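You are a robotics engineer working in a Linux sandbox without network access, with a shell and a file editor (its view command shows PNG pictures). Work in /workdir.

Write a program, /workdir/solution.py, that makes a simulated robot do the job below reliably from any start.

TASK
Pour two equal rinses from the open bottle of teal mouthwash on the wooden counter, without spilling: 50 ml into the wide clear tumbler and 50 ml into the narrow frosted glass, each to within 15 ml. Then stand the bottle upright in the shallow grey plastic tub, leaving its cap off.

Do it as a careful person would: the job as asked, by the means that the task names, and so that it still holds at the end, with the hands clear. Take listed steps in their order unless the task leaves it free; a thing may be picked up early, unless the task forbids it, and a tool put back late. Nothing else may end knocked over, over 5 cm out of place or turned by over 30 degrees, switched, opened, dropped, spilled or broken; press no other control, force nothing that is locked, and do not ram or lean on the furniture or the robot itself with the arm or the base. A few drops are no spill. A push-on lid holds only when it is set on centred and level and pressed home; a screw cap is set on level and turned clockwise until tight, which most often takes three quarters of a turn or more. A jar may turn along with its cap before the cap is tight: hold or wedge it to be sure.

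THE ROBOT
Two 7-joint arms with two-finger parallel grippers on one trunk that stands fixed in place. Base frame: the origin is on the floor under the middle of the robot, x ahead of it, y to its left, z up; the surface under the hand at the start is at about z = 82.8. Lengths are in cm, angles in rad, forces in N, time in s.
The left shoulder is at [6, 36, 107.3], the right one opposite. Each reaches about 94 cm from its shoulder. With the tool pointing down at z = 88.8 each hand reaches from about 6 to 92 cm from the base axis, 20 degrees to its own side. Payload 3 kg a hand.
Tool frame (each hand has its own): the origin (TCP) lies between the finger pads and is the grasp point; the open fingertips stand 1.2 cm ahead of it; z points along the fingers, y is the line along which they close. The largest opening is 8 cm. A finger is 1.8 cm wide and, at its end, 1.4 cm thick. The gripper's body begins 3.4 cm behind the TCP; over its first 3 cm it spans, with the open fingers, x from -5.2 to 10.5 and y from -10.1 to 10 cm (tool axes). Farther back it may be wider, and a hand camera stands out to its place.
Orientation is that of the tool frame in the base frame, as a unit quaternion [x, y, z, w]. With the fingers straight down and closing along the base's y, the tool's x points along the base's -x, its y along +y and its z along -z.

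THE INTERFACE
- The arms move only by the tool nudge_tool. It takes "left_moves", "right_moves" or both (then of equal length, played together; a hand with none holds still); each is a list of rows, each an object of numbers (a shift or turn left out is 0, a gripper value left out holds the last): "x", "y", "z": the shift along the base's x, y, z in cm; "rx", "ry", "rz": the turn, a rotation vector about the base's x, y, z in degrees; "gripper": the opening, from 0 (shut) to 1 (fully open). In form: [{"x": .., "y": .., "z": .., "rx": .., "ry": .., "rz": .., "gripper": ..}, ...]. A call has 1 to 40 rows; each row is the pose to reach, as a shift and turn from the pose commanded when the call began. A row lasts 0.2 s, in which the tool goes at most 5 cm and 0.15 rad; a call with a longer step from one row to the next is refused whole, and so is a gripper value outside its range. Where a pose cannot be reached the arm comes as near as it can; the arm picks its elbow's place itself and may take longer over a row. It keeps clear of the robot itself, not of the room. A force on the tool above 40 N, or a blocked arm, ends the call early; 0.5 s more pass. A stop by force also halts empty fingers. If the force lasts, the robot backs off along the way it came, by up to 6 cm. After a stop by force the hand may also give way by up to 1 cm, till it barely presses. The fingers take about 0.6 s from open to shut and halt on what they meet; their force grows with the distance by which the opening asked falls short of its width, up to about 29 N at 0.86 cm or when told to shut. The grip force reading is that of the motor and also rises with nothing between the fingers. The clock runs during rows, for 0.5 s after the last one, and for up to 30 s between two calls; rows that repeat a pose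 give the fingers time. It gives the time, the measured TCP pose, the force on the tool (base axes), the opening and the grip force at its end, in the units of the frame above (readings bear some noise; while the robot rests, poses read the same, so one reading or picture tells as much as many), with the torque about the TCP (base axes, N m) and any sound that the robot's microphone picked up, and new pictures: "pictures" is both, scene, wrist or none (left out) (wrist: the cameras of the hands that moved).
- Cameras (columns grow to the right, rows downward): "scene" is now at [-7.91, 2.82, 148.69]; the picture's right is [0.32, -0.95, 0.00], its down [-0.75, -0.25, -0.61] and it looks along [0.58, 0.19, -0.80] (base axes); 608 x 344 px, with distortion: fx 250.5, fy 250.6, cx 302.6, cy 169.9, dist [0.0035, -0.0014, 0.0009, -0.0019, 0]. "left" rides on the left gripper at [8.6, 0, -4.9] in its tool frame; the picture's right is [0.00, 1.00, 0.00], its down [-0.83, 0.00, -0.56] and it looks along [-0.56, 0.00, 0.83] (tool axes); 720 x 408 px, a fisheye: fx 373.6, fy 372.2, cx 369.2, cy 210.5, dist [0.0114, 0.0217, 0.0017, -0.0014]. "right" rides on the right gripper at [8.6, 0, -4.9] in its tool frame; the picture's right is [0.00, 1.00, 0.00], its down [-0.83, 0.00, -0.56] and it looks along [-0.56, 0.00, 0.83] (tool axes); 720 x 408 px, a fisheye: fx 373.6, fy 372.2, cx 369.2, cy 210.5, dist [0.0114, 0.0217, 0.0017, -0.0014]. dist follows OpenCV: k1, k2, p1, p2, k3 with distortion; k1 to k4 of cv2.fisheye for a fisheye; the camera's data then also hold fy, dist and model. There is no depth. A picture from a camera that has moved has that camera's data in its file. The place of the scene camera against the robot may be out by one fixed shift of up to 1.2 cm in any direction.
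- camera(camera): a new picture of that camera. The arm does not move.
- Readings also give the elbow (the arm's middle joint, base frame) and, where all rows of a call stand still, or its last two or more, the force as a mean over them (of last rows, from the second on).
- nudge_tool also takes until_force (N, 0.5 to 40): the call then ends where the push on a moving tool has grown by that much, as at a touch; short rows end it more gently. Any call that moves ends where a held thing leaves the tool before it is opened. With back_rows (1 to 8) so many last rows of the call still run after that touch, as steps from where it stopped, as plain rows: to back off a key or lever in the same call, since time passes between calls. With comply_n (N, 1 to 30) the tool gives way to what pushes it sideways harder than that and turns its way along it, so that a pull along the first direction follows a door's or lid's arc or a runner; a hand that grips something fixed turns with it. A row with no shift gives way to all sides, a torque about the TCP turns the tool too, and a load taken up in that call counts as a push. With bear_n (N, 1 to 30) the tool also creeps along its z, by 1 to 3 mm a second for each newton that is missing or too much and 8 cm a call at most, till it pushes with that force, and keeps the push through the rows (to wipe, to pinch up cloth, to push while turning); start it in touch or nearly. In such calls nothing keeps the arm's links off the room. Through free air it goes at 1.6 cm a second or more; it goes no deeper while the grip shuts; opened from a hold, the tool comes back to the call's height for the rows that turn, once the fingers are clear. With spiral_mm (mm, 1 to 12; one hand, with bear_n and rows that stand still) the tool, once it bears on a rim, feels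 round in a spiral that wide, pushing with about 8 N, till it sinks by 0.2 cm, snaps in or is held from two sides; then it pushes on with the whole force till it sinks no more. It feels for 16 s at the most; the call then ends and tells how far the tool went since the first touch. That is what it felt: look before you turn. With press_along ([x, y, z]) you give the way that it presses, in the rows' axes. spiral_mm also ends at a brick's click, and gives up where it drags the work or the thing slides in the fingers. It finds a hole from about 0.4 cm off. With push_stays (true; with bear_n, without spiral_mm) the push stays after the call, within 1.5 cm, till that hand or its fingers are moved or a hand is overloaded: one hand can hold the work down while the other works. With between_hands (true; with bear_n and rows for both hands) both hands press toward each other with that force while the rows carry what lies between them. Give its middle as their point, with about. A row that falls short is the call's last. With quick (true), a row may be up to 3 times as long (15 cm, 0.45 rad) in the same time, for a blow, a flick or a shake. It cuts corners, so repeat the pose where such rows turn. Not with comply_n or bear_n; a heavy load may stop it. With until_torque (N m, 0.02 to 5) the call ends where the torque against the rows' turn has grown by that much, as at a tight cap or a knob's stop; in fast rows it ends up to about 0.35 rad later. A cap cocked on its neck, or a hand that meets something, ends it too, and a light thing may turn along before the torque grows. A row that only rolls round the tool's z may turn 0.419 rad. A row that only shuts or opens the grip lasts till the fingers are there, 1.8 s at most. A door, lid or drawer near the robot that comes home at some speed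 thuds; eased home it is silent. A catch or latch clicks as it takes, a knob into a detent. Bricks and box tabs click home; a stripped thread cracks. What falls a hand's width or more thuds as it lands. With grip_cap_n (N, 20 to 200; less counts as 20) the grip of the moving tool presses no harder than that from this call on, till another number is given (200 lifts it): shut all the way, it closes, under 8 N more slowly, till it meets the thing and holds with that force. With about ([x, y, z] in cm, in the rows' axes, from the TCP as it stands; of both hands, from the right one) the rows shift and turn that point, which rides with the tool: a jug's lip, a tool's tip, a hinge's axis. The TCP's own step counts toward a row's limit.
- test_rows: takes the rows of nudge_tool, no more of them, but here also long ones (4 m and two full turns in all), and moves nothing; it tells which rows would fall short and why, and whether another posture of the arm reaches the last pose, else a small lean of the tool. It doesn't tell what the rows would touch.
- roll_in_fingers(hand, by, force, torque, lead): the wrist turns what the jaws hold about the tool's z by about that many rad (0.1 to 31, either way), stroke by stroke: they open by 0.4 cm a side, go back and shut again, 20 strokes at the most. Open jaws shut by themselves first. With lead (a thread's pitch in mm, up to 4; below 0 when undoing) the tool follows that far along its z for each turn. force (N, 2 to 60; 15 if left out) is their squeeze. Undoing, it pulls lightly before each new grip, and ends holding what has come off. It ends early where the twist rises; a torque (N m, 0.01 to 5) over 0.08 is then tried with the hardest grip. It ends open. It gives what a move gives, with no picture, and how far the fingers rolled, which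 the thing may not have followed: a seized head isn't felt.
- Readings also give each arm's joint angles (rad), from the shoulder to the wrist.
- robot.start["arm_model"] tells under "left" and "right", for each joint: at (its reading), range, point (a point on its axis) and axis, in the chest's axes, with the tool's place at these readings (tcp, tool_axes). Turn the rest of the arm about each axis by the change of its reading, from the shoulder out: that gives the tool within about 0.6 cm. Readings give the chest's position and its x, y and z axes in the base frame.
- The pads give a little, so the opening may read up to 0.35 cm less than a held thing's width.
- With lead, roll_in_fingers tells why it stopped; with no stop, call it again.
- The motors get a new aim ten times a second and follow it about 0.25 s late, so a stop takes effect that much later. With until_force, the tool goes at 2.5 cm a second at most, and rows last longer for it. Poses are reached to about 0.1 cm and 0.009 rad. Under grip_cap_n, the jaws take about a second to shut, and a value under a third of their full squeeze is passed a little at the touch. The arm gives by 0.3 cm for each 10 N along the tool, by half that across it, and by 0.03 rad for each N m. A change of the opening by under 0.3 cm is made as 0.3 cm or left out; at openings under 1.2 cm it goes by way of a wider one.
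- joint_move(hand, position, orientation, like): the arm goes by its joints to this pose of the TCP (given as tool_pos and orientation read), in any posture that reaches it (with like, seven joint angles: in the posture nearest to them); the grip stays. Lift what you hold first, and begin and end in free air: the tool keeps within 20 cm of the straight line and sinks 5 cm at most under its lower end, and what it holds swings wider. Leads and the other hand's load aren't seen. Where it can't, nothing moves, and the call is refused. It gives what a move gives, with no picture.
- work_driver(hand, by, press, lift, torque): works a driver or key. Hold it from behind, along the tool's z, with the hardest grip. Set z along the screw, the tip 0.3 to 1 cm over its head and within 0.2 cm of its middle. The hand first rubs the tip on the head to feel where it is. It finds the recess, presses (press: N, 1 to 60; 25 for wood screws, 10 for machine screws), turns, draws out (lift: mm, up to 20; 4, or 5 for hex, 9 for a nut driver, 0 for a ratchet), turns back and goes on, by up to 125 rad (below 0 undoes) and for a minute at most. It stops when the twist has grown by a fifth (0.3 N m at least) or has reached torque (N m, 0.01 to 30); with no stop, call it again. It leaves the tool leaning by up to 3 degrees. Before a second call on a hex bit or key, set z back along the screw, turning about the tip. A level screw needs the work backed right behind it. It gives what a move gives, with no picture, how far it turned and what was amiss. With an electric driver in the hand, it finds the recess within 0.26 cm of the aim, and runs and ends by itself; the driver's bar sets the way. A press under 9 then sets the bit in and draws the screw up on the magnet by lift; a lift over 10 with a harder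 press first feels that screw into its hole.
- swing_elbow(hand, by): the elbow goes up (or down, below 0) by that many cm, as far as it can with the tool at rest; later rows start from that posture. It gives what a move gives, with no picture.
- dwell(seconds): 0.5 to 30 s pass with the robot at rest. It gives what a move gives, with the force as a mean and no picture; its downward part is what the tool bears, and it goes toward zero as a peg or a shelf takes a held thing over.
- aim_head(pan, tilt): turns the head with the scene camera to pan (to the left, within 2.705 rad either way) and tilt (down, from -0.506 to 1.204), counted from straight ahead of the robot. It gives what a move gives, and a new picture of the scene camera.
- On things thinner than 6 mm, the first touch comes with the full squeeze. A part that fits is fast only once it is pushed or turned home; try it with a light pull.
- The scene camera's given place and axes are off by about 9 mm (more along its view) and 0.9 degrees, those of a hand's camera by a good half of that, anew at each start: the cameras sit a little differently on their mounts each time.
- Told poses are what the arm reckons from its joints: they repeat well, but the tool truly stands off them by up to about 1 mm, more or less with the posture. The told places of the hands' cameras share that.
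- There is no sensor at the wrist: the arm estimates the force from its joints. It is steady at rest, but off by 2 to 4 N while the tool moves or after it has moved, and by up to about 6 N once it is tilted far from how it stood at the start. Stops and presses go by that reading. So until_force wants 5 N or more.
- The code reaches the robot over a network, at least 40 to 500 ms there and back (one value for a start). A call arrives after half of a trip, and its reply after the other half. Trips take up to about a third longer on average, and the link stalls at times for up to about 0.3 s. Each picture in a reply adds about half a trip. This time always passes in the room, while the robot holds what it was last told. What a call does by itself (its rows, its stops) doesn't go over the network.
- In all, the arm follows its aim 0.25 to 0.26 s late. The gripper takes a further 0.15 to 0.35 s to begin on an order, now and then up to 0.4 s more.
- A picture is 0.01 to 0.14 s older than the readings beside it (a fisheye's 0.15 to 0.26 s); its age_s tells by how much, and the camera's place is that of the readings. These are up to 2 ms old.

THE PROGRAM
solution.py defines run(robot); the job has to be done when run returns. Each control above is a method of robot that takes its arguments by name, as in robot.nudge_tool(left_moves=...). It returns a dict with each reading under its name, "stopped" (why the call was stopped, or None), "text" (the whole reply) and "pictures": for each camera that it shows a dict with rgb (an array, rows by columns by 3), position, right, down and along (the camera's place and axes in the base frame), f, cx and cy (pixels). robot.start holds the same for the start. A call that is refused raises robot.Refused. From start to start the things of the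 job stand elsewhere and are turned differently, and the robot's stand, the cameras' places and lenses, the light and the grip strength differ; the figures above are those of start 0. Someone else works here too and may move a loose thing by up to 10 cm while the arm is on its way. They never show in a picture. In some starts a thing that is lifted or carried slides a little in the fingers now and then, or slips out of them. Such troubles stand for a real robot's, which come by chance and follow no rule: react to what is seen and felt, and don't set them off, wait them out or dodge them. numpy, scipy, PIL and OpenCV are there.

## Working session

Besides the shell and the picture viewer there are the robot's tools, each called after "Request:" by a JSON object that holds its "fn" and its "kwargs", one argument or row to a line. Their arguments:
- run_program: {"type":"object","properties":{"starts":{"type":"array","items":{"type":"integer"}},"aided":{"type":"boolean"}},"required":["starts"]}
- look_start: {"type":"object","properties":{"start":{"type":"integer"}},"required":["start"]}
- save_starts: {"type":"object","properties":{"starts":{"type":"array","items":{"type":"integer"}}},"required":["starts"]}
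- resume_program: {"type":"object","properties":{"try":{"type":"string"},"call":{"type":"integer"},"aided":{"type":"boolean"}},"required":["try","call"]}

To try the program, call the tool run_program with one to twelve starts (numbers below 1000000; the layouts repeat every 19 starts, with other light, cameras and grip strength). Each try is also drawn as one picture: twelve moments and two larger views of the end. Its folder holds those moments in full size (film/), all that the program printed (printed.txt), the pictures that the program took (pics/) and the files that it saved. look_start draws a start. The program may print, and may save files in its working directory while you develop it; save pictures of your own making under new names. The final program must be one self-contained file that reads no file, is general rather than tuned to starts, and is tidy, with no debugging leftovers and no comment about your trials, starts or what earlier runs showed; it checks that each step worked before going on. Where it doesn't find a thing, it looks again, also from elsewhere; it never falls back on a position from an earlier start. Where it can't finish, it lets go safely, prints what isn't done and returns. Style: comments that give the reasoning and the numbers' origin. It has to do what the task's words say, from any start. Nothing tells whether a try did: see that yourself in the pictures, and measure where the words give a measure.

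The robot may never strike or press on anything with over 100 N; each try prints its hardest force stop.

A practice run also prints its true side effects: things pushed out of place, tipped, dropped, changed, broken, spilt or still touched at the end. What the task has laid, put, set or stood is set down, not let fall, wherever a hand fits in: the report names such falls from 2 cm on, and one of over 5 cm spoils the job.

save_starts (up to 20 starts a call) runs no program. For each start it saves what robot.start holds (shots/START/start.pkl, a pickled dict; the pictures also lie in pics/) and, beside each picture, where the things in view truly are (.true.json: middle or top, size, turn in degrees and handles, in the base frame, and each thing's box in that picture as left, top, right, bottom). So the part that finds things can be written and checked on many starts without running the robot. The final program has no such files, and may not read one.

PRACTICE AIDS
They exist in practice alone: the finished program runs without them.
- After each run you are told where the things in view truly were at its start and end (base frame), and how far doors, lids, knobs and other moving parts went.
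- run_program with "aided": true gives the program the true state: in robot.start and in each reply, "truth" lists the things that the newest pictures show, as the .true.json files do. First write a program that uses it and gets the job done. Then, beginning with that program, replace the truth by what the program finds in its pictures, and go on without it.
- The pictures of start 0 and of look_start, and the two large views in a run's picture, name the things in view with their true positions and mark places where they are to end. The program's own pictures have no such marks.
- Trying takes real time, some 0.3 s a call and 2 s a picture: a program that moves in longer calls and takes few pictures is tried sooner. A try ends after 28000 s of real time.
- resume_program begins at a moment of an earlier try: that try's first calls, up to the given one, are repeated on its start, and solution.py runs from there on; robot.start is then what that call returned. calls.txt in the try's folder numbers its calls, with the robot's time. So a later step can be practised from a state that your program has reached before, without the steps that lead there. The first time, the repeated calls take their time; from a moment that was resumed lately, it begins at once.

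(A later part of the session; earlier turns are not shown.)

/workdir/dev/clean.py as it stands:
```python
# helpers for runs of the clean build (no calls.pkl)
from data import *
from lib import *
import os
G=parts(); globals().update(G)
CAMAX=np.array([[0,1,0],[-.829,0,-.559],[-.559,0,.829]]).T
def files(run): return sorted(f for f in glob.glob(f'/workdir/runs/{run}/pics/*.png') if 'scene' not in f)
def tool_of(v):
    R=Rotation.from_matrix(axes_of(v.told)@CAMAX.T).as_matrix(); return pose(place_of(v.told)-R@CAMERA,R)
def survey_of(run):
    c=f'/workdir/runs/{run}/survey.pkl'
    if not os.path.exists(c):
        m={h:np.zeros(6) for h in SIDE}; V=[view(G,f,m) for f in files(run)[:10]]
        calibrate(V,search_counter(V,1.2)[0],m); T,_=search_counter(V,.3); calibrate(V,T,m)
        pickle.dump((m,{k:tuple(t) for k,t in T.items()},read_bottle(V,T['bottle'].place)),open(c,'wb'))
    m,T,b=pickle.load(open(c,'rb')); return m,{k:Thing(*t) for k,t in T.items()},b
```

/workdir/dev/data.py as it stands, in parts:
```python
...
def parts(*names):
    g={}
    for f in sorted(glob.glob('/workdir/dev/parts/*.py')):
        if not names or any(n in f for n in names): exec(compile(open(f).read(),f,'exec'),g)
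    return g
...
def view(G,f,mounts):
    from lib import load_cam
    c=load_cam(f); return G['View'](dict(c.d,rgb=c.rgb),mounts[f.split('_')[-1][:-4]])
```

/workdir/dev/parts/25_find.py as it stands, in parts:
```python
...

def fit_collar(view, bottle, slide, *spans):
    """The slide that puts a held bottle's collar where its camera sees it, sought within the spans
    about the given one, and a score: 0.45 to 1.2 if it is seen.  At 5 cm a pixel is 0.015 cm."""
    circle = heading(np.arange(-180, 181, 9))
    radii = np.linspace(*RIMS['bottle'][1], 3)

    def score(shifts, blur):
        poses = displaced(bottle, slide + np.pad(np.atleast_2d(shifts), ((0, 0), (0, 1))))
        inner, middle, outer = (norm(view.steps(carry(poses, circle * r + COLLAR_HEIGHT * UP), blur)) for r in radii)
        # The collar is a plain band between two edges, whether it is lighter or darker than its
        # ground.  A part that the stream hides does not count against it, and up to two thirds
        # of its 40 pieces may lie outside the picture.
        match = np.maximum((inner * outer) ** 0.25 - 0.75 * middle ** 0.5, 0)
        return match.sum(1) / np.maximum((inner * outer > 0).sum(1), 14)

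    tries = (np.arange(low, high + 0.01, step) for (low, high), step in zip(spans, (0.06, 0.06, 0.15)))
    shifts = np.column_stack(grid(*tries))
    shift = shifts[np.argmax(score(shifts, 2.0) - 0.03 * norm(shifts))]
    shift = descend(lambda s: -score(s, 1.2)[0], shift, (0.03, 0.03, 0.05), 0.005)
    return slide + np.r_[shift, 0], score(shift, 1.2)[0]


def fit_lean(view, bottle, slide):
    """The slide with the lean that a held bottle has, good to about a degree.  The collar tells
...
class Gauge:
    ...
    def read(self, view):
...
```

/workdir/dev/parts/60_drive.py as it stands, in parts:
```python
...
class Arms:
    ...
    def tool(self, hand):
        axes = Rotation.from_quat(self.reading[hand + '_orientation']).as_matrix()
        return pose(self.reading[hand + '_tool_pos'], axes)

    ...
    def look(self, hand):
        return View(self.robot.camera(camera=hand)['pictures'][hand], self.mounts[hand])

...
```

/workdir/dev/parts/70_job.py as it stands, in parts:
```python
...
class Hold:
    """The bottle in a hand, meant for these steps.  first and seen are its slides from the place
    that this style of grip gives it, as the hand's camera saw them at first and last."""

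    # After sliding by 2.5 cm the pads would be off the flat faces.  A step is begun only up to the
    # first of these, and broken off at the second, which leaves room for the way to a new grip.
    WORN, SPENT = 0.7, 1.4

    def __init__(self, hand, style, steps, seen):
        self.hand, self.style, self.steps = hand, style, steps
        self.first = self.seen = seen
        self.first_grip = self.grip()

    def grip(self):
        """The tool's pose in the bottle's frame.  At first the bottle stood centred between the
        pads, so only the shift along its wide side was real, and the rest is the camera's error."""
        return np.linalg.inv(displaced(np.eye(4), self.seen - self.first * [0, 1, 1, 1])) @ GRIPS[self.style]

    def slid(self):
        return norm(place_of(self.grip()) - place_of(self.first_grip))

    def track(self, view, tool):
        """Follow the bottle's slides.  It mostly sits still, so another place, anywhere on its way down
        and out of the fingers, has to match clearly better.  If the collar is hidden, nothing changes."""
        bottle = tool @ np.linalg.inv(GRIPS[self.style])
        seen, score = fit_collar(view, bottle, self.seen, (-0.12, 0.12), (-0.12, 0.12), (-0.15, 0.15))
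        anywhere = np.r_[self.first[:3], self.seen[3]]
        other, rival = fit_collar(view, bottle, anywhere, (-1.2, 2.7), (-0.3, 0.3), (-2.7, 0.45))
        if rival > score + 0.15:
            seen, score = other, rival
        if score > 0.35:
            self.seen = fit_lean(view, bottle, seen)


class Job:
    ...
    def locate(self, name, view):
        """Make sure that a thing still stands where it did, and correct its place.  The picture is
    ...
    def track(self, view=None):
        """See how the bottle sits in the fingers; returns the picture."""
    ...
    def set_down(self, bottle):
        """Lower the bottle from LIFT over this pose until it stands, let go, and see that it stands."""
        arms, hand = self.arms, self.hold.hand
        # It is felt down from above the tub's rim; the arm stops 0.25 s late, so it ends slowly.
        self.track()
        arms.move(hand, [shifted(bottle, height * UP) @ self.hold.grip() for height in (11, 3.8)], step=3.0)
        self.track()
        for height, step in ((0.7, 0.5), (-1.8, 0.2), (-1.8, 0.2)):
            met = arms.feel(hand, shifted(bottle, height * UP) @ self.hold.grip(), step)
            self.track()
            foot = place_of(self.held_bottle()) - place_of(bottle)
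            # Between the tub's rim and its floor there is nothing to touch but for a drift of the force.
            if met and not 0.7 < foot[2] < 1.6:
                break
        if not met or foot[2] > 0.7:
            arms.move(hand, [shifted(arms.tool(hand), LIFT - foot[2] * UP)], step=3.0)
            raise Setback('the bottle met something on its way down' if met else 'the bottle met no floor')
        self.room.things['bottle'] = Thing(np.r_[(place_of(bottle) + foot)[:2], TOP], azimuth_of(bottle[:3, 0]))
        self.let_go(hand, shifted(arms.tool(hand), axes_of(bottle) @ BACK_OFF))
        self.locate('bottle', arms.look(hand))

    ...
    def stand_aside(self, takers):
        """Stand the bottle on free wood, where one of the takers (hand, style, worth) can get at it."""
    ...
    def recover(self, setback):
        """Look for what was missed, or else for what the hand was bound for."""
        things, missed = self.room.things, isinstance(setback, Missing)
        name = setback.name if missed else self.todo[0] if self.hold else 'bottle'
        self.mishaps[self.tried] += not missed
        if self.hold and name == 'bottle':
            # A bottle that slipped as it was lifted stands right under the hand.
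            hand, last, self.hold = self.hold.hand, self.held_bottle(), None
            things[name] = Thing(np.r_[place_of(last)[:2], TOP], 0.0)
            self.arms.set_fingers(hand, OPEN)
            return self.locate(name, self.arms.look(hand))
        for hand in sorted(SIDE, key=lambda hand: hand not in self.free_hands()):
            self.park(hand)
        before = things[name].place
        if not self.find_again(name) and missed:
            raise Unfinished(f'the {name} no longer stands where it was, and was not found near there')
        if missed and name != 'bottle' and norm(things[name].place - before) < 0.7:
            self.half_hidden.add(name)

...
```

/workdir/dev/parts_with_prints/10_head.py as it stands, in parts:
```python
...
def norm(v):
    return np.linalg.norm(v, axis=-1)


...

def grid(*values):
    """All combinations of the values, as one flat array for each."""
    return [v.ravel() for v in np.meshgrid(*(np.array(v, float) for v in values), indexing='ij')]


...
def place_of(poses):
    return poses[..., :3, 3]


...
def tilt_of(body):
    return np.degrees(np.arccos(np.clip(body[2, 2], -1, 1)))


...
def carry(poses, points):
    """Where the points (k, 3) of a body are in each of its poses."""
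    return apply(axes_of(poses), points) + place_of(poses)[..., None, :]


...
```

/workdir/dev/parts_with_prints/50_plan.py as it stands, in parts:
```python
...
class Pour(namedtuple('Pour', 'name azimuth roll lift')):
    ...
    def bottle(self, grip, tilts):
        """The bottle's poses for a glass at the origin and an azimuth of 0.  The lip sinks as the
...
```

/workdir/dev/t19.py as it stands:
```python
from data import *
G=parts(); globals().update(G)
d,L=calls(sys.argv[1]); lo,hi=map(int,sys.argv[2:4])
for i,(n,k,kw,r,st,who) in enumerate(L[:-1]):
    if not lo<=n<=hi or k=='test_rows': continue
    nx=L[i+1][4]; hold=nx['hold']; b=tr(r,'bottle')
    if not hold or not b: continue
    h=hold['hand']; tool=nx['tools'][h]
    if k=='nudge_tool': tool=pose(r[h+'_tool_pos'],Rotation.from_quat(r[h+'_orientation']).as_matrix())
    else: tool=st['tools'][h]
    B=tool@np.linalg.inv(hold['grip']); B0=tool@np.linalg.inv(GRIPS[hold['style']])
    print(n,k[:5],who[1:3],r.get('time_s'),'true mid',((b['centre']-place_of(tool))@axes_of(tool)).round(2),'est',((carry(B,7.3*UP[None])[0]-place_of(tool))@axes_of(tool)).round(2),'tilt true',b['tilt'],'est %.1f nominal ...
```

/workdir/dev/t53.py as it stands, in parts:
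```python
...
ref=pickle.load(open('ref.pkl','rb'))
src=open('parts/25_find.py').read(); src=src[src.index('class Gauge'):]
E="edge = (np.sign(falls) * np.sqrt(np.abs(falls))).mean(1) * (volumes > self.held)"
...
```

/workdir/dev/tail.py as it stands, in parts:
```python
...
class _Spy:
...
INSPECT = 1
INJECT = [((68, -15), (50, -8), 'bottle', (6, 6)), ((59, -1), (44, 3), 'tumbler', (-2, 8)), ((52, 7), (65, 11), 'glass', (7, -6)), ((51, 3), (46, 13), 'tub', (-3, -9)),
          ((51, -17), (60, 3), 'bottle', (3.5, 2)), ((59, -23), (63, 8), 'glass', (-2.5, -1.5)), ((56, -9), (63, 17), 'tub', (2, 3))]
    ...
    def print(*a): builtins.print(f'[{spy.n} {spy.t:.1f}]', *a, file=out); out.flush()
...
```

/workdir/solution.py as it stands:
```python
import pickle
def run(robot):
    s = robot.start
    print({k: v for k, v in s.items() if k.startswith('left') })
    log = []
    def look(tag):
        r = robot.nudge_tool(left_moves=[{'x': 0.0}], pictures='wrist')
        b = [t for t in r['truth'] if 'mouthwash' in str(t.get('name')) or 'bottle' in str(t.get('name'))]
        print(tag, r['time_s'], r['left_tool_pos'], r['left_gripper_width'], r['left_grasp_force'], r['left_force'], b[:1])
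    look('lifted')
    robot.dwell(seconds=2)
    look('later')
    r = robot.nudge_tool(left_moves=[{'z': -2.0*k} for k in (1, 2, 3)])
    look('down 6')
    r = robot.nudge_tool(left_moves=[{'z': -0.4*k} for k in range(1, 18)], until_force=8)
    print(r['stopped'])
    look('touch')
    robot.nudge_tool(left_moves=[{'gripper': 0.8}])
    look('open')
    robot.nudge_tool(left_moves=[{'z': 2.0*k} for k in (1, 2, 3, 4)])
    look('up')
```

Request:
{"fn": "resume_program", "kwargs": {
  "try": "014_start1907",
  "call": 27,
  "aided": true
}}

```text
start 1907: the program ran to its end; ended at 77 s after 11 calls; force stops 0; side effects: none; picture: runs/015_start1907/film.png
truly, at the start (base frame, cm): mouthwash bottle middle [51.6, 7.2, 90.1], turned -173.0 degrees; rinsing cup middle [50.6, 20.2, 87.4], turned -90.0 degrees; toothbrush glass middle [65.3, 10.6, 88.1], turned 163.0 degrees; drip tub middle [63.7, -18.4, 84.2], turned 21.0 degrees; soap dispenser pump middle [88.8, 27.0, 98.8], slid to -0.0 (shut 0.0, open 1.4); ultraviolet box start button middle [76.3, 39.0, 86.1], slid to -0.0 (shut 0.0, open 0.3)
truly, at the end (base frame, cm): mouthwash bottle middle [49.5, 7.0, 90.1], turned -172.0 degrees; rinsing cup middle [50.6, 20.2, 87.4], turned -90.0 degrees; toothbrush glass middle [65.3, 10.6, 88.1], turned 163.0 degrees; drip tub middle [63.7, -18.4, 84.2], turned 21.0 degrees; cleaning sponge middle [80.0, 24.0, 84.3]; top vanity drawer middle [68.6, 3.0, 68.2], slid to 0.0 (shut 0.0, open 35.0); soap dispenser pump middle [88.8, 27.0, 98.8], slid to -0.0 (shut 0.0, open 1.4); ultraviolet box start button middle [76.3, 39.0, 86.1], slid to -0.0 (shut 0.0, open 0.3)
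truly, parts that move: soap dispenser pump slides from 0 (shut) to 14 (open) mm: -0 at the start, -0 to -0 on the way, -0 at the end; ultraviolet box start button slides from 0 (shut) to 3 (open) mm: -0 at the start, -0 to -0 on the way, -0 at the end; top vanity drawer slides from 0 (shut) to 350 (open) mm: 0 at the start, 0 to 0 on the way, 0 at the end
{'left_tool_pos': [50.31, 7.15, 104.28], 'left_orientation': [0.922, 0.07, 0.381, -0.03], 'left_force': [-1.2, 1.4, -2.5], 'left_wrist_torque': [-0.28, 0.12, -0.07], 'left_gripper_width': 3.82, 'left_grasp_force': 19.9, 'left_joint angles': [0.983, -0.164, -0.326, 2.457, -1.248, 0.618, -1.354], 'left_elbow': [9.58, 35.42, 139.8], "left joints allow a turn about the tool's z of": [2.269, -3.316]}
lifted 62.7 [50.31, 7.15, 104.27] 3.82 19.8 [-1.1, 1.5, -2.4] [{'name': 'mouthwash bottle', 'centre': [50.9, 7.3, 100.0], 'size': [7.6, 4.2, 14.6], 'yaw': -172.0, 'tilt': 13, 'foot_top_z': [92.0, 107.9]}]
later 66.3 [50.31, 7.15, 104.27] 3.82 20.8 [-1.3, 1.5, -2.4] [{'name': 'mouthwash bottle', 'centre': [50.9, 7.3, 100.0], 'size': [7.6, 4.2, 14.6], 'yaw': -172.0, 'tilt': 13, 'foot_top_z': [92.0, 107.9]}]
down 6 68.4 [50.4, 7.17, 98.31] 3.82 19.5 [-0.5, 1.8, -0.7] [{'name': 'mouthwash bottle', 'centre': [51.0, 7.3, 94.0], 'size': [7.6, 4.2, 14.6], 'yaw': -172.0, 'tilt': 13, 'foot_top_z': [86.1, 102.0]}]
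stopped in row 11 (left hand): the force on the tool changed by as much as was asked; the commanded pose now lies on the row's line, as far along as the tool got
touch 72.3 [50.4, 7.13, 94.86] 3.82 20.2 [-0.9, 0.1, -1.6] [{'name': 'mouthwash bottle', 'centre': [51.0, 7.2, 90.5], 'size': [7.6, 4.2, 14.6], 'yaw': -172.0, 'tilt': 12, 'foot_top_z': [82.6, 98.5]}]
open 74.4 [50.38, 7.12, 94.86] 6.43 0.0 [-0.4, -0.3, 1.8] [{'name': 'mouthwash bottle', 'centre': [49.5, 7.0, 90.1], 'size': [7.6, 4.2, 14.6], 'yaw': -172.0, 'tilt': 0, 'foot_top_z': [82.8, 97.4]}]
up 76.8 [50.31, 7.16, 102.82] 6.43 0.1 [0.5, 0.2, 2.4] [{'name': 'mouthwash bottle', 'centre': [49.5, 7.0, 90.1], 'size': [7.6, 4.2, 14.6], 'yaw': -172.0, 'tilt': 0, 'foot_top_z': [82.8, 97.4]}]
```

```bash
cd /workdir/dev; python - <<'E'
import re
def sub(f, a, b):
    s = open(f).read(); assert s.count(a) == 1, (f, a, s.count(a)); open(f, 'w').write(s.replace(a, b))
sub('parts/25_find.py', """def fit_collar(view, bottle, slide, *spans):
    \"\"\"The slide that puts a held bottle's collar where its camera sees it, sought within the spans
    about the given one, and a score: 0.45 to 1.2 if it is seen.  At 5 cm a pixel is 0.015 cm.\"\"\"
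""", """def fit_collar(view, bottle, slide, x_span, y_span, z_span):
    \"\"\"The slide that puts a held bottle's collar where its camera sees it, sought within the spans
    about the given one, and a score: 0.45 to 1.2 if it is seen.\"\"\"
""")
sub('parts/25_find.py', """    tries = (np.arange(low, high + 0.01, step) for (low, high), step in zip(spans, (0.06, 0.06, 0.15)))
    shifts = np.column_stack(grid(*tries))
""", """    # The tries lie about 4 pixels apart.  The collar is 5.5 cm from the camera and shrinks as it sinks.
    nearness = spaced(*(1 / (5.5 - np.array(z_span))), 0.005)
    shifts = np.column_stack(grid(spaced(*x_span, 0.06), spaced(*y_span, 0.06), 5.5 - 1 / nearness))
""")
sub('parts/10_head.py', """def grid(*values):""", """def spaced(low, high, step):
    \"\"\"Values from low to high, both included, about a step apart.\"\"\"
    return np.linspace(low, high, round((high - low) / step) + 1)


def grid(*values):""")
sub('parts/70_job.py', "(-1.2, 2.7), (-0.3, 0.3), (-2.7, 0.45))", "(-1.2, 2.7), (-0.3, 0.3), (-6.0, 0.45))")
E
cat t49.py; cat t41.py | head -30; ls -la held2.pkl; ls ../runs/015_start1907/pics | tail -22
```

```text
# scores at the true collar (local fit from the truth-consistent previous lock) and the best rival away from it
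from data import *
G=parts(); globals().update(G)
from multiprocessing import Pool
R=pickle.load(open('held2.pkl','rb'))
def one(run):
    out=[]
    for r in R:
        if r['run']!=run: continue
        v=view(G,r['f'],r['mounts']); B0=r['tool']@np.linalg.inv(GRIPS[r['style']])
        if r['first']:
            seen,sc=fit_collar(v,B0,np.zeros(4),(-.9,.9),(-.3,.3),(-.4,.7)); H=Hold(r['hand'],r['style'],[],fit_lean(v,B0,seen)); out.append((run,r['n'],'first',sc,0,0,0,0,r['tilt'],seen)); continue
        seen,sc=fit_collar(v,B0,H.seen,(-.12,.12),(-.12,.12),(-.15,.15))
        other,rival=fit_collar(v,B0,np.r_[H.first[:3],H.seen[3]],(-1.2,2.7),(-.3,.3),(-2.1,.45)); prev=H.seen; errs=[]; c=[]
        for s in (seen,other) if norm((other-seen)[:3])>.1 else (seen,):
            H.seen=fit_lean(v,B0,s); B=r['tool']@np.linalg.inv(H.grip()); errs.append(norm(carry(B,7.3*UP[None])[0]-r['centre'])); c.append(H.seen)
        k=int(np.argmin(errs)); H.seen=c[k]
        out.append((run,r['n'],'same' if len(c)==1 else 'jump' if k else 'stay',sc,rival,norm((other-prev)[:3]),errs[0],errs[-1],r['tilt'],other-prev))
    return out
with Pool(2) as p: O=sum(p.map(one,sorted({r['run'] for r in R}),1),[])
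pickle.dump(O,open('/tmp/O.pkl','wb'))
# collar scores: at the true place and the best one elsewhere
from data import *
G=parts(); globals().update(G)
from multiprocessing import Pool
def one(d):
    d,L=calls(d.split('/')[-1]); P=pics_of(d,L); out=[]
    for i,(n,k,kw,r,st,who) in enumerate(L[:-1]):
        hold=L[i+1][4]['hold']; b=tr(r,'bottle')
        if not hold or not b or n not in P or hold['hand'] not in P[n]: continue
        h=hold['hand']; tool=pose(r[h+'_tool_pos'],Rotation.from_quat(r[h+'_orientation']).as_matrix()) if h+'_tool_pos' in r else st['tools'][h]
        out.append(dict(run=d.split('/')[-1],n=n,f=P[n][h],mounts=st['mounts'],tool=tool,style=hold['style'],hand=h,first='grasp' in who[:2],centre=b['centre'],tilt=b['tilt'],who=who[1:3]))
    return out
if __name__=='__main__':
    R=sum(map(one,sorted(glob.glob('/workdir/runs/01[123]*'))),[]); pickle.dump(R,open('held2.pkl','wb')); print(len(R))
-rw-r--r-- 1 agent agent 749074 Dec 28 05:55 held2.pkl
036_left.json
036_left.png
038_left.json
038_left.png
041_left.json
041_left.png
043_left.json
043_left.png
046_left.json
046_left.png
048_left.json
048_left.png
```

```bash
cd /workdir/dev; nproc; cat > t56.py <<'E'
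# replay the real Hold.track on all recorded held pictures; error against the truth
from data import *
G=parts(); globals().update(G)
from multiprocessing import Pool
import time
R=pickle.load(open('held2.pkl','rb'))
def one(run):
    out=[]
    for r in R:
        if r['run']!=run: continue
        v=view(G,r['f'],r['mounts']); B0=r['tool']@np.linalg.inv(GRIPS[r['style']]); t=time.process_time()
        if r['first']:
            seen,sc=fit_collar(v,B0,np.zeros(4),(-.9,.9),(-.3,.3),(-.4,.7)); H=Hold(r['hand'],r['style'],[],fit_lean(v,B0,seen))
        else: H.track(v,r['tool'])
        t=time.process_time()-t
        B=r['tool']@np.linalg.inv(H.grip())
        out.append((run,r['n'],r['first'],norm(carry(B,7.3*UP[None])[0]-r['centre']),tilt_of(B)-r['tilt'],r['tilt'],t,H.seen-H.first))
    return out
with Pool(2) as p: O=sum(p.map(one,sorted({r['run'] for r in R}),1),[])
pickle.dump(O,open('/tmp/O56.pkl','wb'))
e=np.array([o[3] for o in O]); dt=np.array([o[4] for o in O]); print(len(O),'err',np.percentile(e,[50,90,99,100]).round(2),'tilt',np.percentile(abs(dt),[50,90,99,100]).round(1),'time',np.median([o[6] for o in O]))
for o in O:
    if o[3]>0.8 or abs(o[4])>5: print(o[0],o[1],o[2],round(o[3],2),round(o[4],1),o[5],o[7].round(2))
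E
cat > t57.py <<'E'
from clean import *
m,T,b=survey_of('014_start1907'); H=None
for run,ns in (('014_start1907',(32,35,38,40,43,45,47,66)),('015_start1907',(32,36,38,41,43))):
  H=None
  for n in ns:
    f=f'/workdir/runs/{run if n>32 else "014_start1907"}/pics/{n:03d}_left.png'; v=view(G,f,m); tool=tool_of(v); B0=tool@np.linalg.inv(GRIPS[0])
    if H is None: s,sc=fit_collar(v,B0,np.zeros(4),(-.9,.9),(-.3,.3),(-.4,.7)); H=Hold('left',0,[],fit_lean(v,B0,s))
    else: H.track(v,tool)
    B=tool@np.linalg.inv(H.grip())
    print(run,n,(H.seen-H.first).round(2),'tilt',round(tilt_of(B),1),'foot',(place_of(B)-TOP*UP).round(2),'mid',carry(B,7.3*UP[None])[0].round(1),'slid',H.slid().round(2))
E
python t57.py; timeout 560 python t56.py
```

```text
2
014_start1907 32 [0. 0. 0. 0.] tilt 0.3 foot [51.55  7.41 -0.11] mid [51.6  7.4 90. ] slid 0.0
014_start1907 35 [ 0.43 -0.04 -3.16 11.25] tilt 11.6 foot [49.51  7.14  9.95] mid [51.   7.3 99.9] slid 2.85
014_start1907 38 [ 0.62 -0.05 -3.33 14.75] tilt 0.6 foot [59.38  0.38 12.06] mid [ 59.3   0.4 102.2] slid 2.9
014_start1907 40 [ 0.79 -0.05 -3.59 19.5 ] tilt 2.1 foot [58.96  0.28  2.7 ] mid [59.2  0.3 92.8] slid 2.98
014_start1907 43 [ 0.84 -0.05 -3.52 20.75] tilt 0.9 foot [59.19  0.33  0.  ] mid [59.3  0.4 90.1] slid 2.86
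014_start1907 45 [ 0.83 -0.05 -3.47 20.5 ] tilt 0.5 foot [5.927e+01 3.800e-01 3.000e-02] mid [59.3  0.4 90.1] slid 2.81
014_start1907 47 [ 0.84 -0.05 -3.48 20.75] tilt 0.6 foot [5.936e+01 3.800e-01 4.000e-02] mid [59.4  0.4 90.1] slid 2.82
014_start1907 66 [-0.32 -0.03 -3.07 21.75] tilt 46.7 foot [45.88 52.09 28.97] mid [ 40.6  52.1 116.8] slid 2.88
015_start1907 32 [0. 0. 0. 0.] tilt 0.3 foot [51.55  7.41 -0.11] mid [51.6  7.4 90. ] slid 0.0
015_start1907 36 [ 0.44 -0.05 -3.16 11.25] tilt 11.6 foot [49.52  7.11  9.95] mid [51.   7.3 99.9] slid 2.85
015_start1907 38 [ 0.48 -0.05 -3.15 11.75] tilt 12.1 foot [49.46  7.11  9.99] mid [51.   7.3 99.9] slid 2.82
015_start1907 41 [ 0.49 -0.05 -3.13 12.  ] tilt 12.4 foot [49.48  7.14  4.06] mid [51.   7.4 94. ] slid 2.8
015_start1907 43 [ 0.46 -0.05 -3.12 11.5 ] tilt 11.9 foot [49.55  7.11  0.59] mid [51.   7.3 90.5] slid 2.8
1556 err [0.15 0.29 0.41 0.58] tilt [0.4 1.2 3.7 5.9] time 0.37504090950000535
011_start10 140 False 0.53 5.9 89 [ 0.04 -0.1   0.3   5.75]
011_start10 141 False 0.49 5.9 91 [ 0.06 -0.12  0.36  5.75]
011_start10 142 False 0.56 5.4 92 [ 0.04 -0.13  0.38  5.5 ]
011_start10 143 False 0.58 5.3 92 [ 0.04 -0.12  0.37  5.5 ]
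```

```bash
cd /workdir/dev; python - <<'E'
def sub(f, a, b):
    s = open(f).read(); assert s.count(a) == 1, (f, a, s.count(a)); open(f, 'w').write(s.replace(a, b))
J='parts/70_job.py'
sub(J, """            # Between the tub's rim and its floor there is nothing to touch but for a drift of the force.
            if met and not 0.7 < foot[2] < 1.6:
                break
        if not met or foot[2] > 0.7:
""", """            # A touch between the tub's rim and its floor may be a drift of the force.  If it lasts,
            # it is the floor, met by the edge of a leaning bottle.
            if met and not 0.7 < foot[2] < 1.6:
                break
        if not met or foot[2] > 1.6:
""")
sub(J, """            return self.locate(name, self.arms.look(hand))
        for hand in sorted(""", """            return self.locate(name, self.arms.look(hand))
        if self.hold and self.hold.slid() > Hold.SPENT:
            # A search takes longer than such a grip may last.
            self.stand_aside([])
        for hand in sorted(""")
sub(J, "After sliding by 2.5 cm the pads would be off the flat faces.", "After sliding by 3 cm the pads are all but off the flat faces.")
s=open('tail.py').read()
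s=s.replace("INJECT = [((68","INJECT = [] and [((68")
open('tail.py','w').write(s)
E
cat build.sh; ./build.sh dev; python lint.py | tail
```

```text
#!/bin/sh
# build.sh [dev]: assemble solution.py (dev adds the logging tail)
cd /workdir/dev; cat parts/*.py > ../solution.py
[ "$1" = dev ] && cat tail.py >> ../solution.py
python -c "import ast;ast.parse(open('/workdir/solution.py').read())"
unused local xy in misfit
unused local wood_behind in __init__
unused local z in hand_balls
unused local s in survey_poses
unused local ends in stand_aside
attribute? azimuth
attribute? lift
attribute? roll
1478 lines
```

Request:
{"fn": "run_program", "kwargs": {
  "starts": [1907,8,1904],
  "aided": true
}}

```text
start 1907: the program ran to its end; ended at 211 s after 122 calls; force stops 0; side effects: none; picture: runs/016_start1907/film.png
truly, at the start (base frame, cm): mouthwash bottle middle [51.6, 7.2, 90.1], turned -173.0 degrees; rinsing cup middle [50.6, 20.2, 87.4], turned -90.0 degrees; toothbrush glass middle [65.3, 10.6, 88.1], turned 163.0 degrees; drip tub middle [63.7, -18.4, 84.2], turned 21.0 degrees; soap dispenser pump middle [88.8, 27.0, 98.8], slid to -0.0 (shut 0.0, open 1.4); ultraviolet box start button middle [76.3, 39.0, 86.1], slid to -0.0 (shut 0.0, open 0.3)
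truly, at the end (base frame, cm): mouthwash bottle middle [63.6, -17.4, 90.5], turned 100.0 degrees; rinsing cup middle [50.6, 20.2, 87.4], turned -90.0 degrees; toothbrush glass middle [65.3, 10.6, 88.1], turned 163.0 degrees; drip tub middle [63.7, -18.4, 84.2], turned 21.0 degrees
truly, parts that move: soap dispenser pump slides from 0 (shut) to 14 (open) mm: -0 at the start, -0 to -0 on the way, -0 at the end; ultraviolet box start button slides from 0 (shut) to 3 (open) mm: -0 at the start, -0 to -0 on the way, -0 at the end; top vanity drawer slides from 0 (shut) to 350 (open) mm: 0 at the start, 0 to 0 on the way, 0 at the end; ultraviolet box lid turns from 0 (shut) to 100 (open) degrees: -0 at the start, -0 to -0 on the way, -0 at the end; top right bench drawer slides from 0 (shut) to 380 (open) mm: 0 at the start, 0 to 0 on the way, 0 at the end
todo [] {'tumbler': 46, 'glass': 58} filled 198 t 211.2

start 8: the program ran to its end; ended at 212 s after 116 calls; force stops 0; side effects: none; picture: runs/016_start8/film.png
truly, at the start (base frame, cm): mouthwash bottle middle [77.3, -32.3, 90.1], turned -66.0 degrees; rinsing cup middle [57.0, -9.0, 87.4], turned 145.0 degrees; toothbrush glass middle [53.3, 17.6, 88.1], turned 179.0 degrees; drip tub middle [60.6, -27.1, 84.2], turned -98.0 degrees; soap dispenser pump middle [88.8, 17.0, 98.8], slid to -0.0 (shut 0.0, open 1.4); ultraviolet box start button middle [76.3, 29.0, 86.1], slid to -0.0 (shut 0.0, open 0.3); cleaning sponge middle [80.0, 14.0, 84.3]; soap dispenser middle [90.0, 17.0, 89.5], turned -90.0 degrees
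truly, at the end (base frame, cm): mouthwash bottle middle [60.5, -27.0, 90.5], turned 173.0 degrees; rinsing cup middle [57.0, -9.0, 87.4], turned 145.0 degrees; toothbrush glass middle [53.3, 17.6, 88.1], turned 179.0 degrees; drip tub middle [60.6, -27.1, 84.2], turned -97.0 degrees
truly, parts that move: soap dispenser pump slides from 0 (shut) to 14 (open) mm: -0 at the start, -0 to -0 on the way, -0 at the end; ultraviolet box start button slides from 0 (shut) to 3 (open) mm: -0 at the start, -0 to -0 on the way, -0 at the end; ultraviolet box lid turns from 0 (shut) to 100 (open) degrees: -0 at the start, -0 to -0 on the way, -0 at the end; top vanity drawer slides from 0 (shut) to 350 (open) mm: 0 at the start, 0 to 0 on the way, 0 at the end; basin tap lever turns from 0 (shut) to 26 (open) degrees: -0 at the start, -0 to -0 on the way, -0 at the end; battery tester test button slides from 0 (shut) to 3 (open) mm: -0 at the start, -0 to -0 on the way, -0 at the end; top right bench drawer slides from 0 (shut) to 380 (open) mm: 0 at the start, 0 to 0 on the way, 0 at the end; middle vanity drawer slides from 0 (shut) to 350 (open) mm: 0 at the start, 0 to 0 on the way, 0 at the end
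todo [] {'tumbler': 51, 'glass': 47} filled 194 t 211.8

start 1904: the program ran to its end; ended at 223 s after 136 calls; force stops 0; side effects: mouthwash tipped; spilled 39 ml or g; mouthwash was dropped, not set down; something was spilt; picture: runs/016_start1904/film.png
truly, at the start (base frame, cm): mouthwash bottle middle [59.2, -0.6, 90.1], turned -110.0 degrees; rinsing cup middle [75.9, 0.6, 87.4], turned -21.0 degrees; toothbrush glass middle [44.5, 2.9, 88.1], turned -83.0 degrees; drip tub middle [69.1, -18.7, 84.2], turned -172.0 degrees; soap dispenser pump middle [83.8, 17.0, 98.8], slid to -0.0 (shut 0.0, open 1.4)
truly, at the end (base frame, cm): mouthwash bottle middle [60.1, -9.6, 84.9], turned -157.0 degrees; rinsing cup middle [75.9, 0.6, 87.4], turned -21.0 degrees; toothbrush glass middle [44.5, 2.9, 88.1], turned -83.0 degrees; drip tub middle [69.5, -19.2, 84.2], turned -172.0 degrees
truly, parts that move: soap dispenser pump slides from 0 (shut) to 14 (open) mm: -0 at the start, -0 to -0 on the way, -0 at the end; ultraviolet box start button slides from 0 (shut) to 3 (open) mm: -0 at the start, -0 to -0 on the way, -0 at the end; ultraviolet box lid turns from 0 (shut) to 100 (open) degrees: -0 at the start, -0 to -0 on the way, -0 at the end; top vanity drawer slides from 0 (shut) to 350 (open) mm: 0 at the start, 0 to 0 on the way, 0 at the end; middle vanity drawer slides from 0 (shut) to 350 (open) mm: 0 at the start, 0 to 0 on the way, 0 at the end
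todo ['glass', 'tub'] {'tumbler': 48, 'glass': 0} filled 192 t 223.2
```

```bash
cd /workdir/dev; cat ../runs/016_start1904/log.txt; python t19.py 016_start1904 20 110 | cut -c1-220; echo; cat ../runs/016_start1907/log.txt; cat ../runs/016_start8/log.txt
```

```text
[49 91.7] The tumbler holds 48 ml.
[61 106.6]    STOP stopped in row 8 (left hand): the force on the tool changed by as much as was as
[75 125.9]    STOP stopped in row 4 (left hand): the held thing left the tool; the commanded pose i
[75 125.9] Setback: the bottle is not in the fingers any more.
[77 127.5] Setback: the bottle is not where it was.
[103 167.8] Stopped: the bottle no longer stands where it was, and was not found near there.
[103 167.8] Not done: the rinse in the glass.
[103 167.8] Not done: the bottle is not in the tub.
[106 171.6] inspect tumbler left
[111 181.8] inspect glass left
[118 195.0]    TEST (row 2: joint 1 at its end (1 is at the shoulder); short by 1.8 cm and 0.07 rad; another posture of the arm reaches the last pose)
[119 195.0]    TEST (row 2: joint 1 at its end (1 is at the shoulder); short by 1.8 cm and 0.07 rad; another posture of the arm reaches the last pose)
[120 195.0]    TEST (row 2: joint 1 at its end (1 is at the shoulder); short by 3.2 cm and 0.105 rad; another posture of the arm reaches the last pose
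[121 195.0]    TEST (row 2: joint 1 at its end (1 is at the shoulder); short by 3.2 cm and 0.105 rad; another posture of the arm reaches the last pose
[136 223.2] left in bottle 4 76 gone 115
26 camer ['grasp', 'take'] None true mid [-0.03  0.02  1.68] est [-0.09 -0.    1.6 ] tilt true 0 est 0.3 nominal 0.3 None None
27 nudge ['follow', 'grasp'] 63.1 true mid [-0.02 -0.04  1.65] est [-0.09 -0.    1.6 ] tilt true 0 est 0.4 nominal 0.4 4.16 25.0
28 camer ['track', 'advance'] None true mid [-0.09 -0.04  1.72] est [-0.11 -0.01  1.63] tilt true 0 est 0.4 nominal 0.4 None None
30 nudge ['follow', 'travel'] 69.8 true mid [-0.29  0.    2.3 ] est [-0.11 -0.01  1.63] tilt true 27 est 30.1 nominal 30.1 4.16 25.0
31 camer ['track', 'pour'] None true mid [-0.34 -0.03  2.17] est [-0.3  -0.04  2.06] tilt true 27 est 27.9 nominal 30.1 None None
33 nudge ['follow', 'travel'] 73.7 true mid [-0.27 -0.06  2.46] est [-0.3  -0.04  2.06] tilt true 23 est 27.9 nominal 30.1 4.16 25.1
34 camer ['track', 'fill'] None true mid [-0.27 -0.06  2.46] est [-0.21 -0.1   2.35] tilt true 23 est 24.0 nominal 30.1 None None
35 nudge ['follow', 'fill'] 76.0 true mid [-0.2  -0.05  2.44] est [-0.21 -0.1   2.35] tilt true 62 est 64.5 nominal 70.6 4.16 25.3
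36 camer ['fill', 'pour'] None true mid [-0.2  -0.05  2.44] est [-0.21 -0.1   2.35] tilt true 62 est 64.5 nominal 70.6 None None
37 camer ['track', 'fill'] None true mid [-0.16 -0.08  2.53] est [ 0.01 -0.1   2.31] tilt true 62 est 61.9 nominal 70.6 None None
38 nudge ['follow_in_view', 'dose'] 78.4 true mid [-0.14 -0.09  2.51] est [-0.09 -0.09  2.36] tilt true 71 est 71.9 nominal 82.0 4.16 25.3
39 nudge ['follow_in_view', 'dose'] 79.7 true mid [-0.12  0.01  2.53] est [-0.04 -0.06  2.37] tilt true 73 est 73.4 nominal 84.0 4.16 24.8
40 nudge ['follow_in_view', 'dose'] 81.0 true mid [-0.1  -0.02  2.58] est [-0.06 -0.1   2.39] tilt true 74 est 74.8 nominal 85.6 4.16 25.4
41 nudge ['follow_in_view', 'dose'] 82.3 true mid [-0.12 -0.09  2.51] est [-0.06 -0.09  2.33] tilt true 76 est 76.9 nominal 88.2 4.16 24.7
42 nudge ['follow_in_view', 'dose'] 83.6 true mid [-0.13 -0.07  2.52] est [-0.05 -0.08  2.34] tilt true 78 est 78.8 nominal 89.9 4.16 24.8
43 nudge ['follow_in_view', 'dose'] 84.9 true mid [-0.07 -0.01  2.52] est [-0.05 -0.07  2.32] tilt true 80 est 81.0 nominal 92.0 4.16 25.2
44 nudge ['follow_in_view', 'dose'] 86.2 true mid [-0.08 -0.02  2.49] est [-0.04 -0.08  2.41] tilt true 82 est 82.2 nominal 94.0 4.16 24.9
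45 nudge ['follow_in_view', 'dose'] 87.5 true mid [-0.15 -0.07  2.48] est [-0.01 -0.06  2.27] tilt true 84 est 84.5 nominal 95.8 4.16 25.0
46 nudge ['follow_in_view', 'dose'] 88.7 true mid [-0.12 -0.02  2.55] est [ 0.06 -0.06  2.49] tilt true 85 est 83.9 nominal 97.1 4.16 25.4
47 nudge ['follow_in_view', 'dose'] 90.0 true mid [-0.04 -0.03  2.58] est [ 0.06 -0.06  2.49] tilt true 86 est 84.5 nominal 97.7 4.16 24.9
48 nudge ['follow', 'dose'] 91.7 true mid [ 0.06 -0.07  2.62] est [ 0.06 -0.06  2.49] tilt true 71 est 73.2 nominal 86.4 4.16 25.0
49 camer ['dose', 'fill'] None true mid [ 0.06 -0.07  2.62] est [ 0.06 -0.06  2.49] tilt true 71 est 73.2 nominal 86.4 None None
50 nudge ['follow', 'fill'] 93.7 true mid [-0.01 -0.08  2.65] est [ 0.06 -0.06  2.49] tilt true 27 est 29.5 nominal 42.9 4.16 25.1
51 camer ['track', 'advance'] None true mid [-0.01 -0.06  2.55] est [ 0.03 -0.08  2.45] tilt true 27 est 27.4 nominal 42.9 None None
53 nudge ['follow', 'travel'] 97.6 true mid [-0.05 -0.04  2.62] est [ 0.03 -0.08  2.45] tilt true 27 est 27.5 nominal 43.1 4.16 25.3
55 nudge ['follow', 'travel'] 99.5 true mid [-0.08 -0.02  2.62] est [ 0.03 -0.08  2.45] tilt true 0 est 0.4 nominal 16.5 4.16 24.5
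56 camer ['track', 'set_down'] None true mid [-0.08 -0.02  2.62] est [-0.09  0.01  2.49] tilt true 1 est 0.4 nominal 16.5 None None
57 nudge ['follow', 'move'] 101.4 true mid [-0.02 -0.04  2.67] est [-0.09  0.01  2.49] tilt true 1 est 0.2 nominal 16.1 4.16 25.0
58 camer ['track', 'set_down'] None true mid [-0.06  0.04  2.64] est [-0.09  0.01  2.56] tilt true 1 est 0.4 nominal 16.1 None None
59 nudge ['feel', 'set_down'] 103.9 true mid [-0.04 -0.1   2.58] est [-0.09  0.01  2.56] tilt true 1 est 0.1 nominal 15.8 4.16 25.7
60 camer ['track', 'set_down'] None true mid [-0.09 -0.01  2.55] est [-0.12 -0.04  2.49] tilt true 1 est 0.1 nominal 15.8 None None
61 nudge ['feel', 'set_down'] 106.6 true mid [-0.12 -0.05  2.57] est [-0.12 -0.04  2.49] tilt true 0 est 0.2 nominal 15.7 4.16 25.3
71 camer ['grasp', 'take'] None true mid [ 0.01 -0.03  1.66] est [-0.03 -0.    1.66] tilt true 1 est 0.3 nominal 0.3 None None
72 nudge ['follow', 'grasp'] 118.7 true mid [ 0.06 -0.05  1.65] est [-0.03  0.    1.66] tilt true 1 est 0.4 nominal 0.4 4.16 25.2
73 camer ['track', 'advance'] None true mid [ 0.06 -0.05  1.65] est [-0.03  0.    1.64] tilt true 1 est 0.4 nominal 0.4 None None

[47 94.4] The tumbler holds 46 ml.
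[73 134.6] The glass holds 58 ml.
[88 158.5]    STOP stopped in row 8 (left hand): the force on the tool changed by as much as was as
[94 162.2]    TEST (row 4: joint 2, 7 at its end (1 is at the shoulder); short by 2.1 cm and 0.07 rad; another posture of the arm reaches the last po
[95 162.2]    TEST (row 4: joint 2, 7 at its end (1 is at the shoulder); short by 2.1 cm and 0.07 rad; another posture of the arm reaches the last po
[101 176.3] inspect tumbler left
[106 185.3] inspect glass left
[122 211.2] left in bottle 4 116 gone 82
[47 98.7] The tumbler holds 51 ml.
[70 134.9] The glass holds 47 ml.
[85 159.4]    STOP stopped in row 5 (right hand): the force on the tool changed by as much as was a
[95 174.7] inspect tumbler right
[100 187.6] inspect glass left
[116 211.8] left in bottle 4 22 gone 172
```

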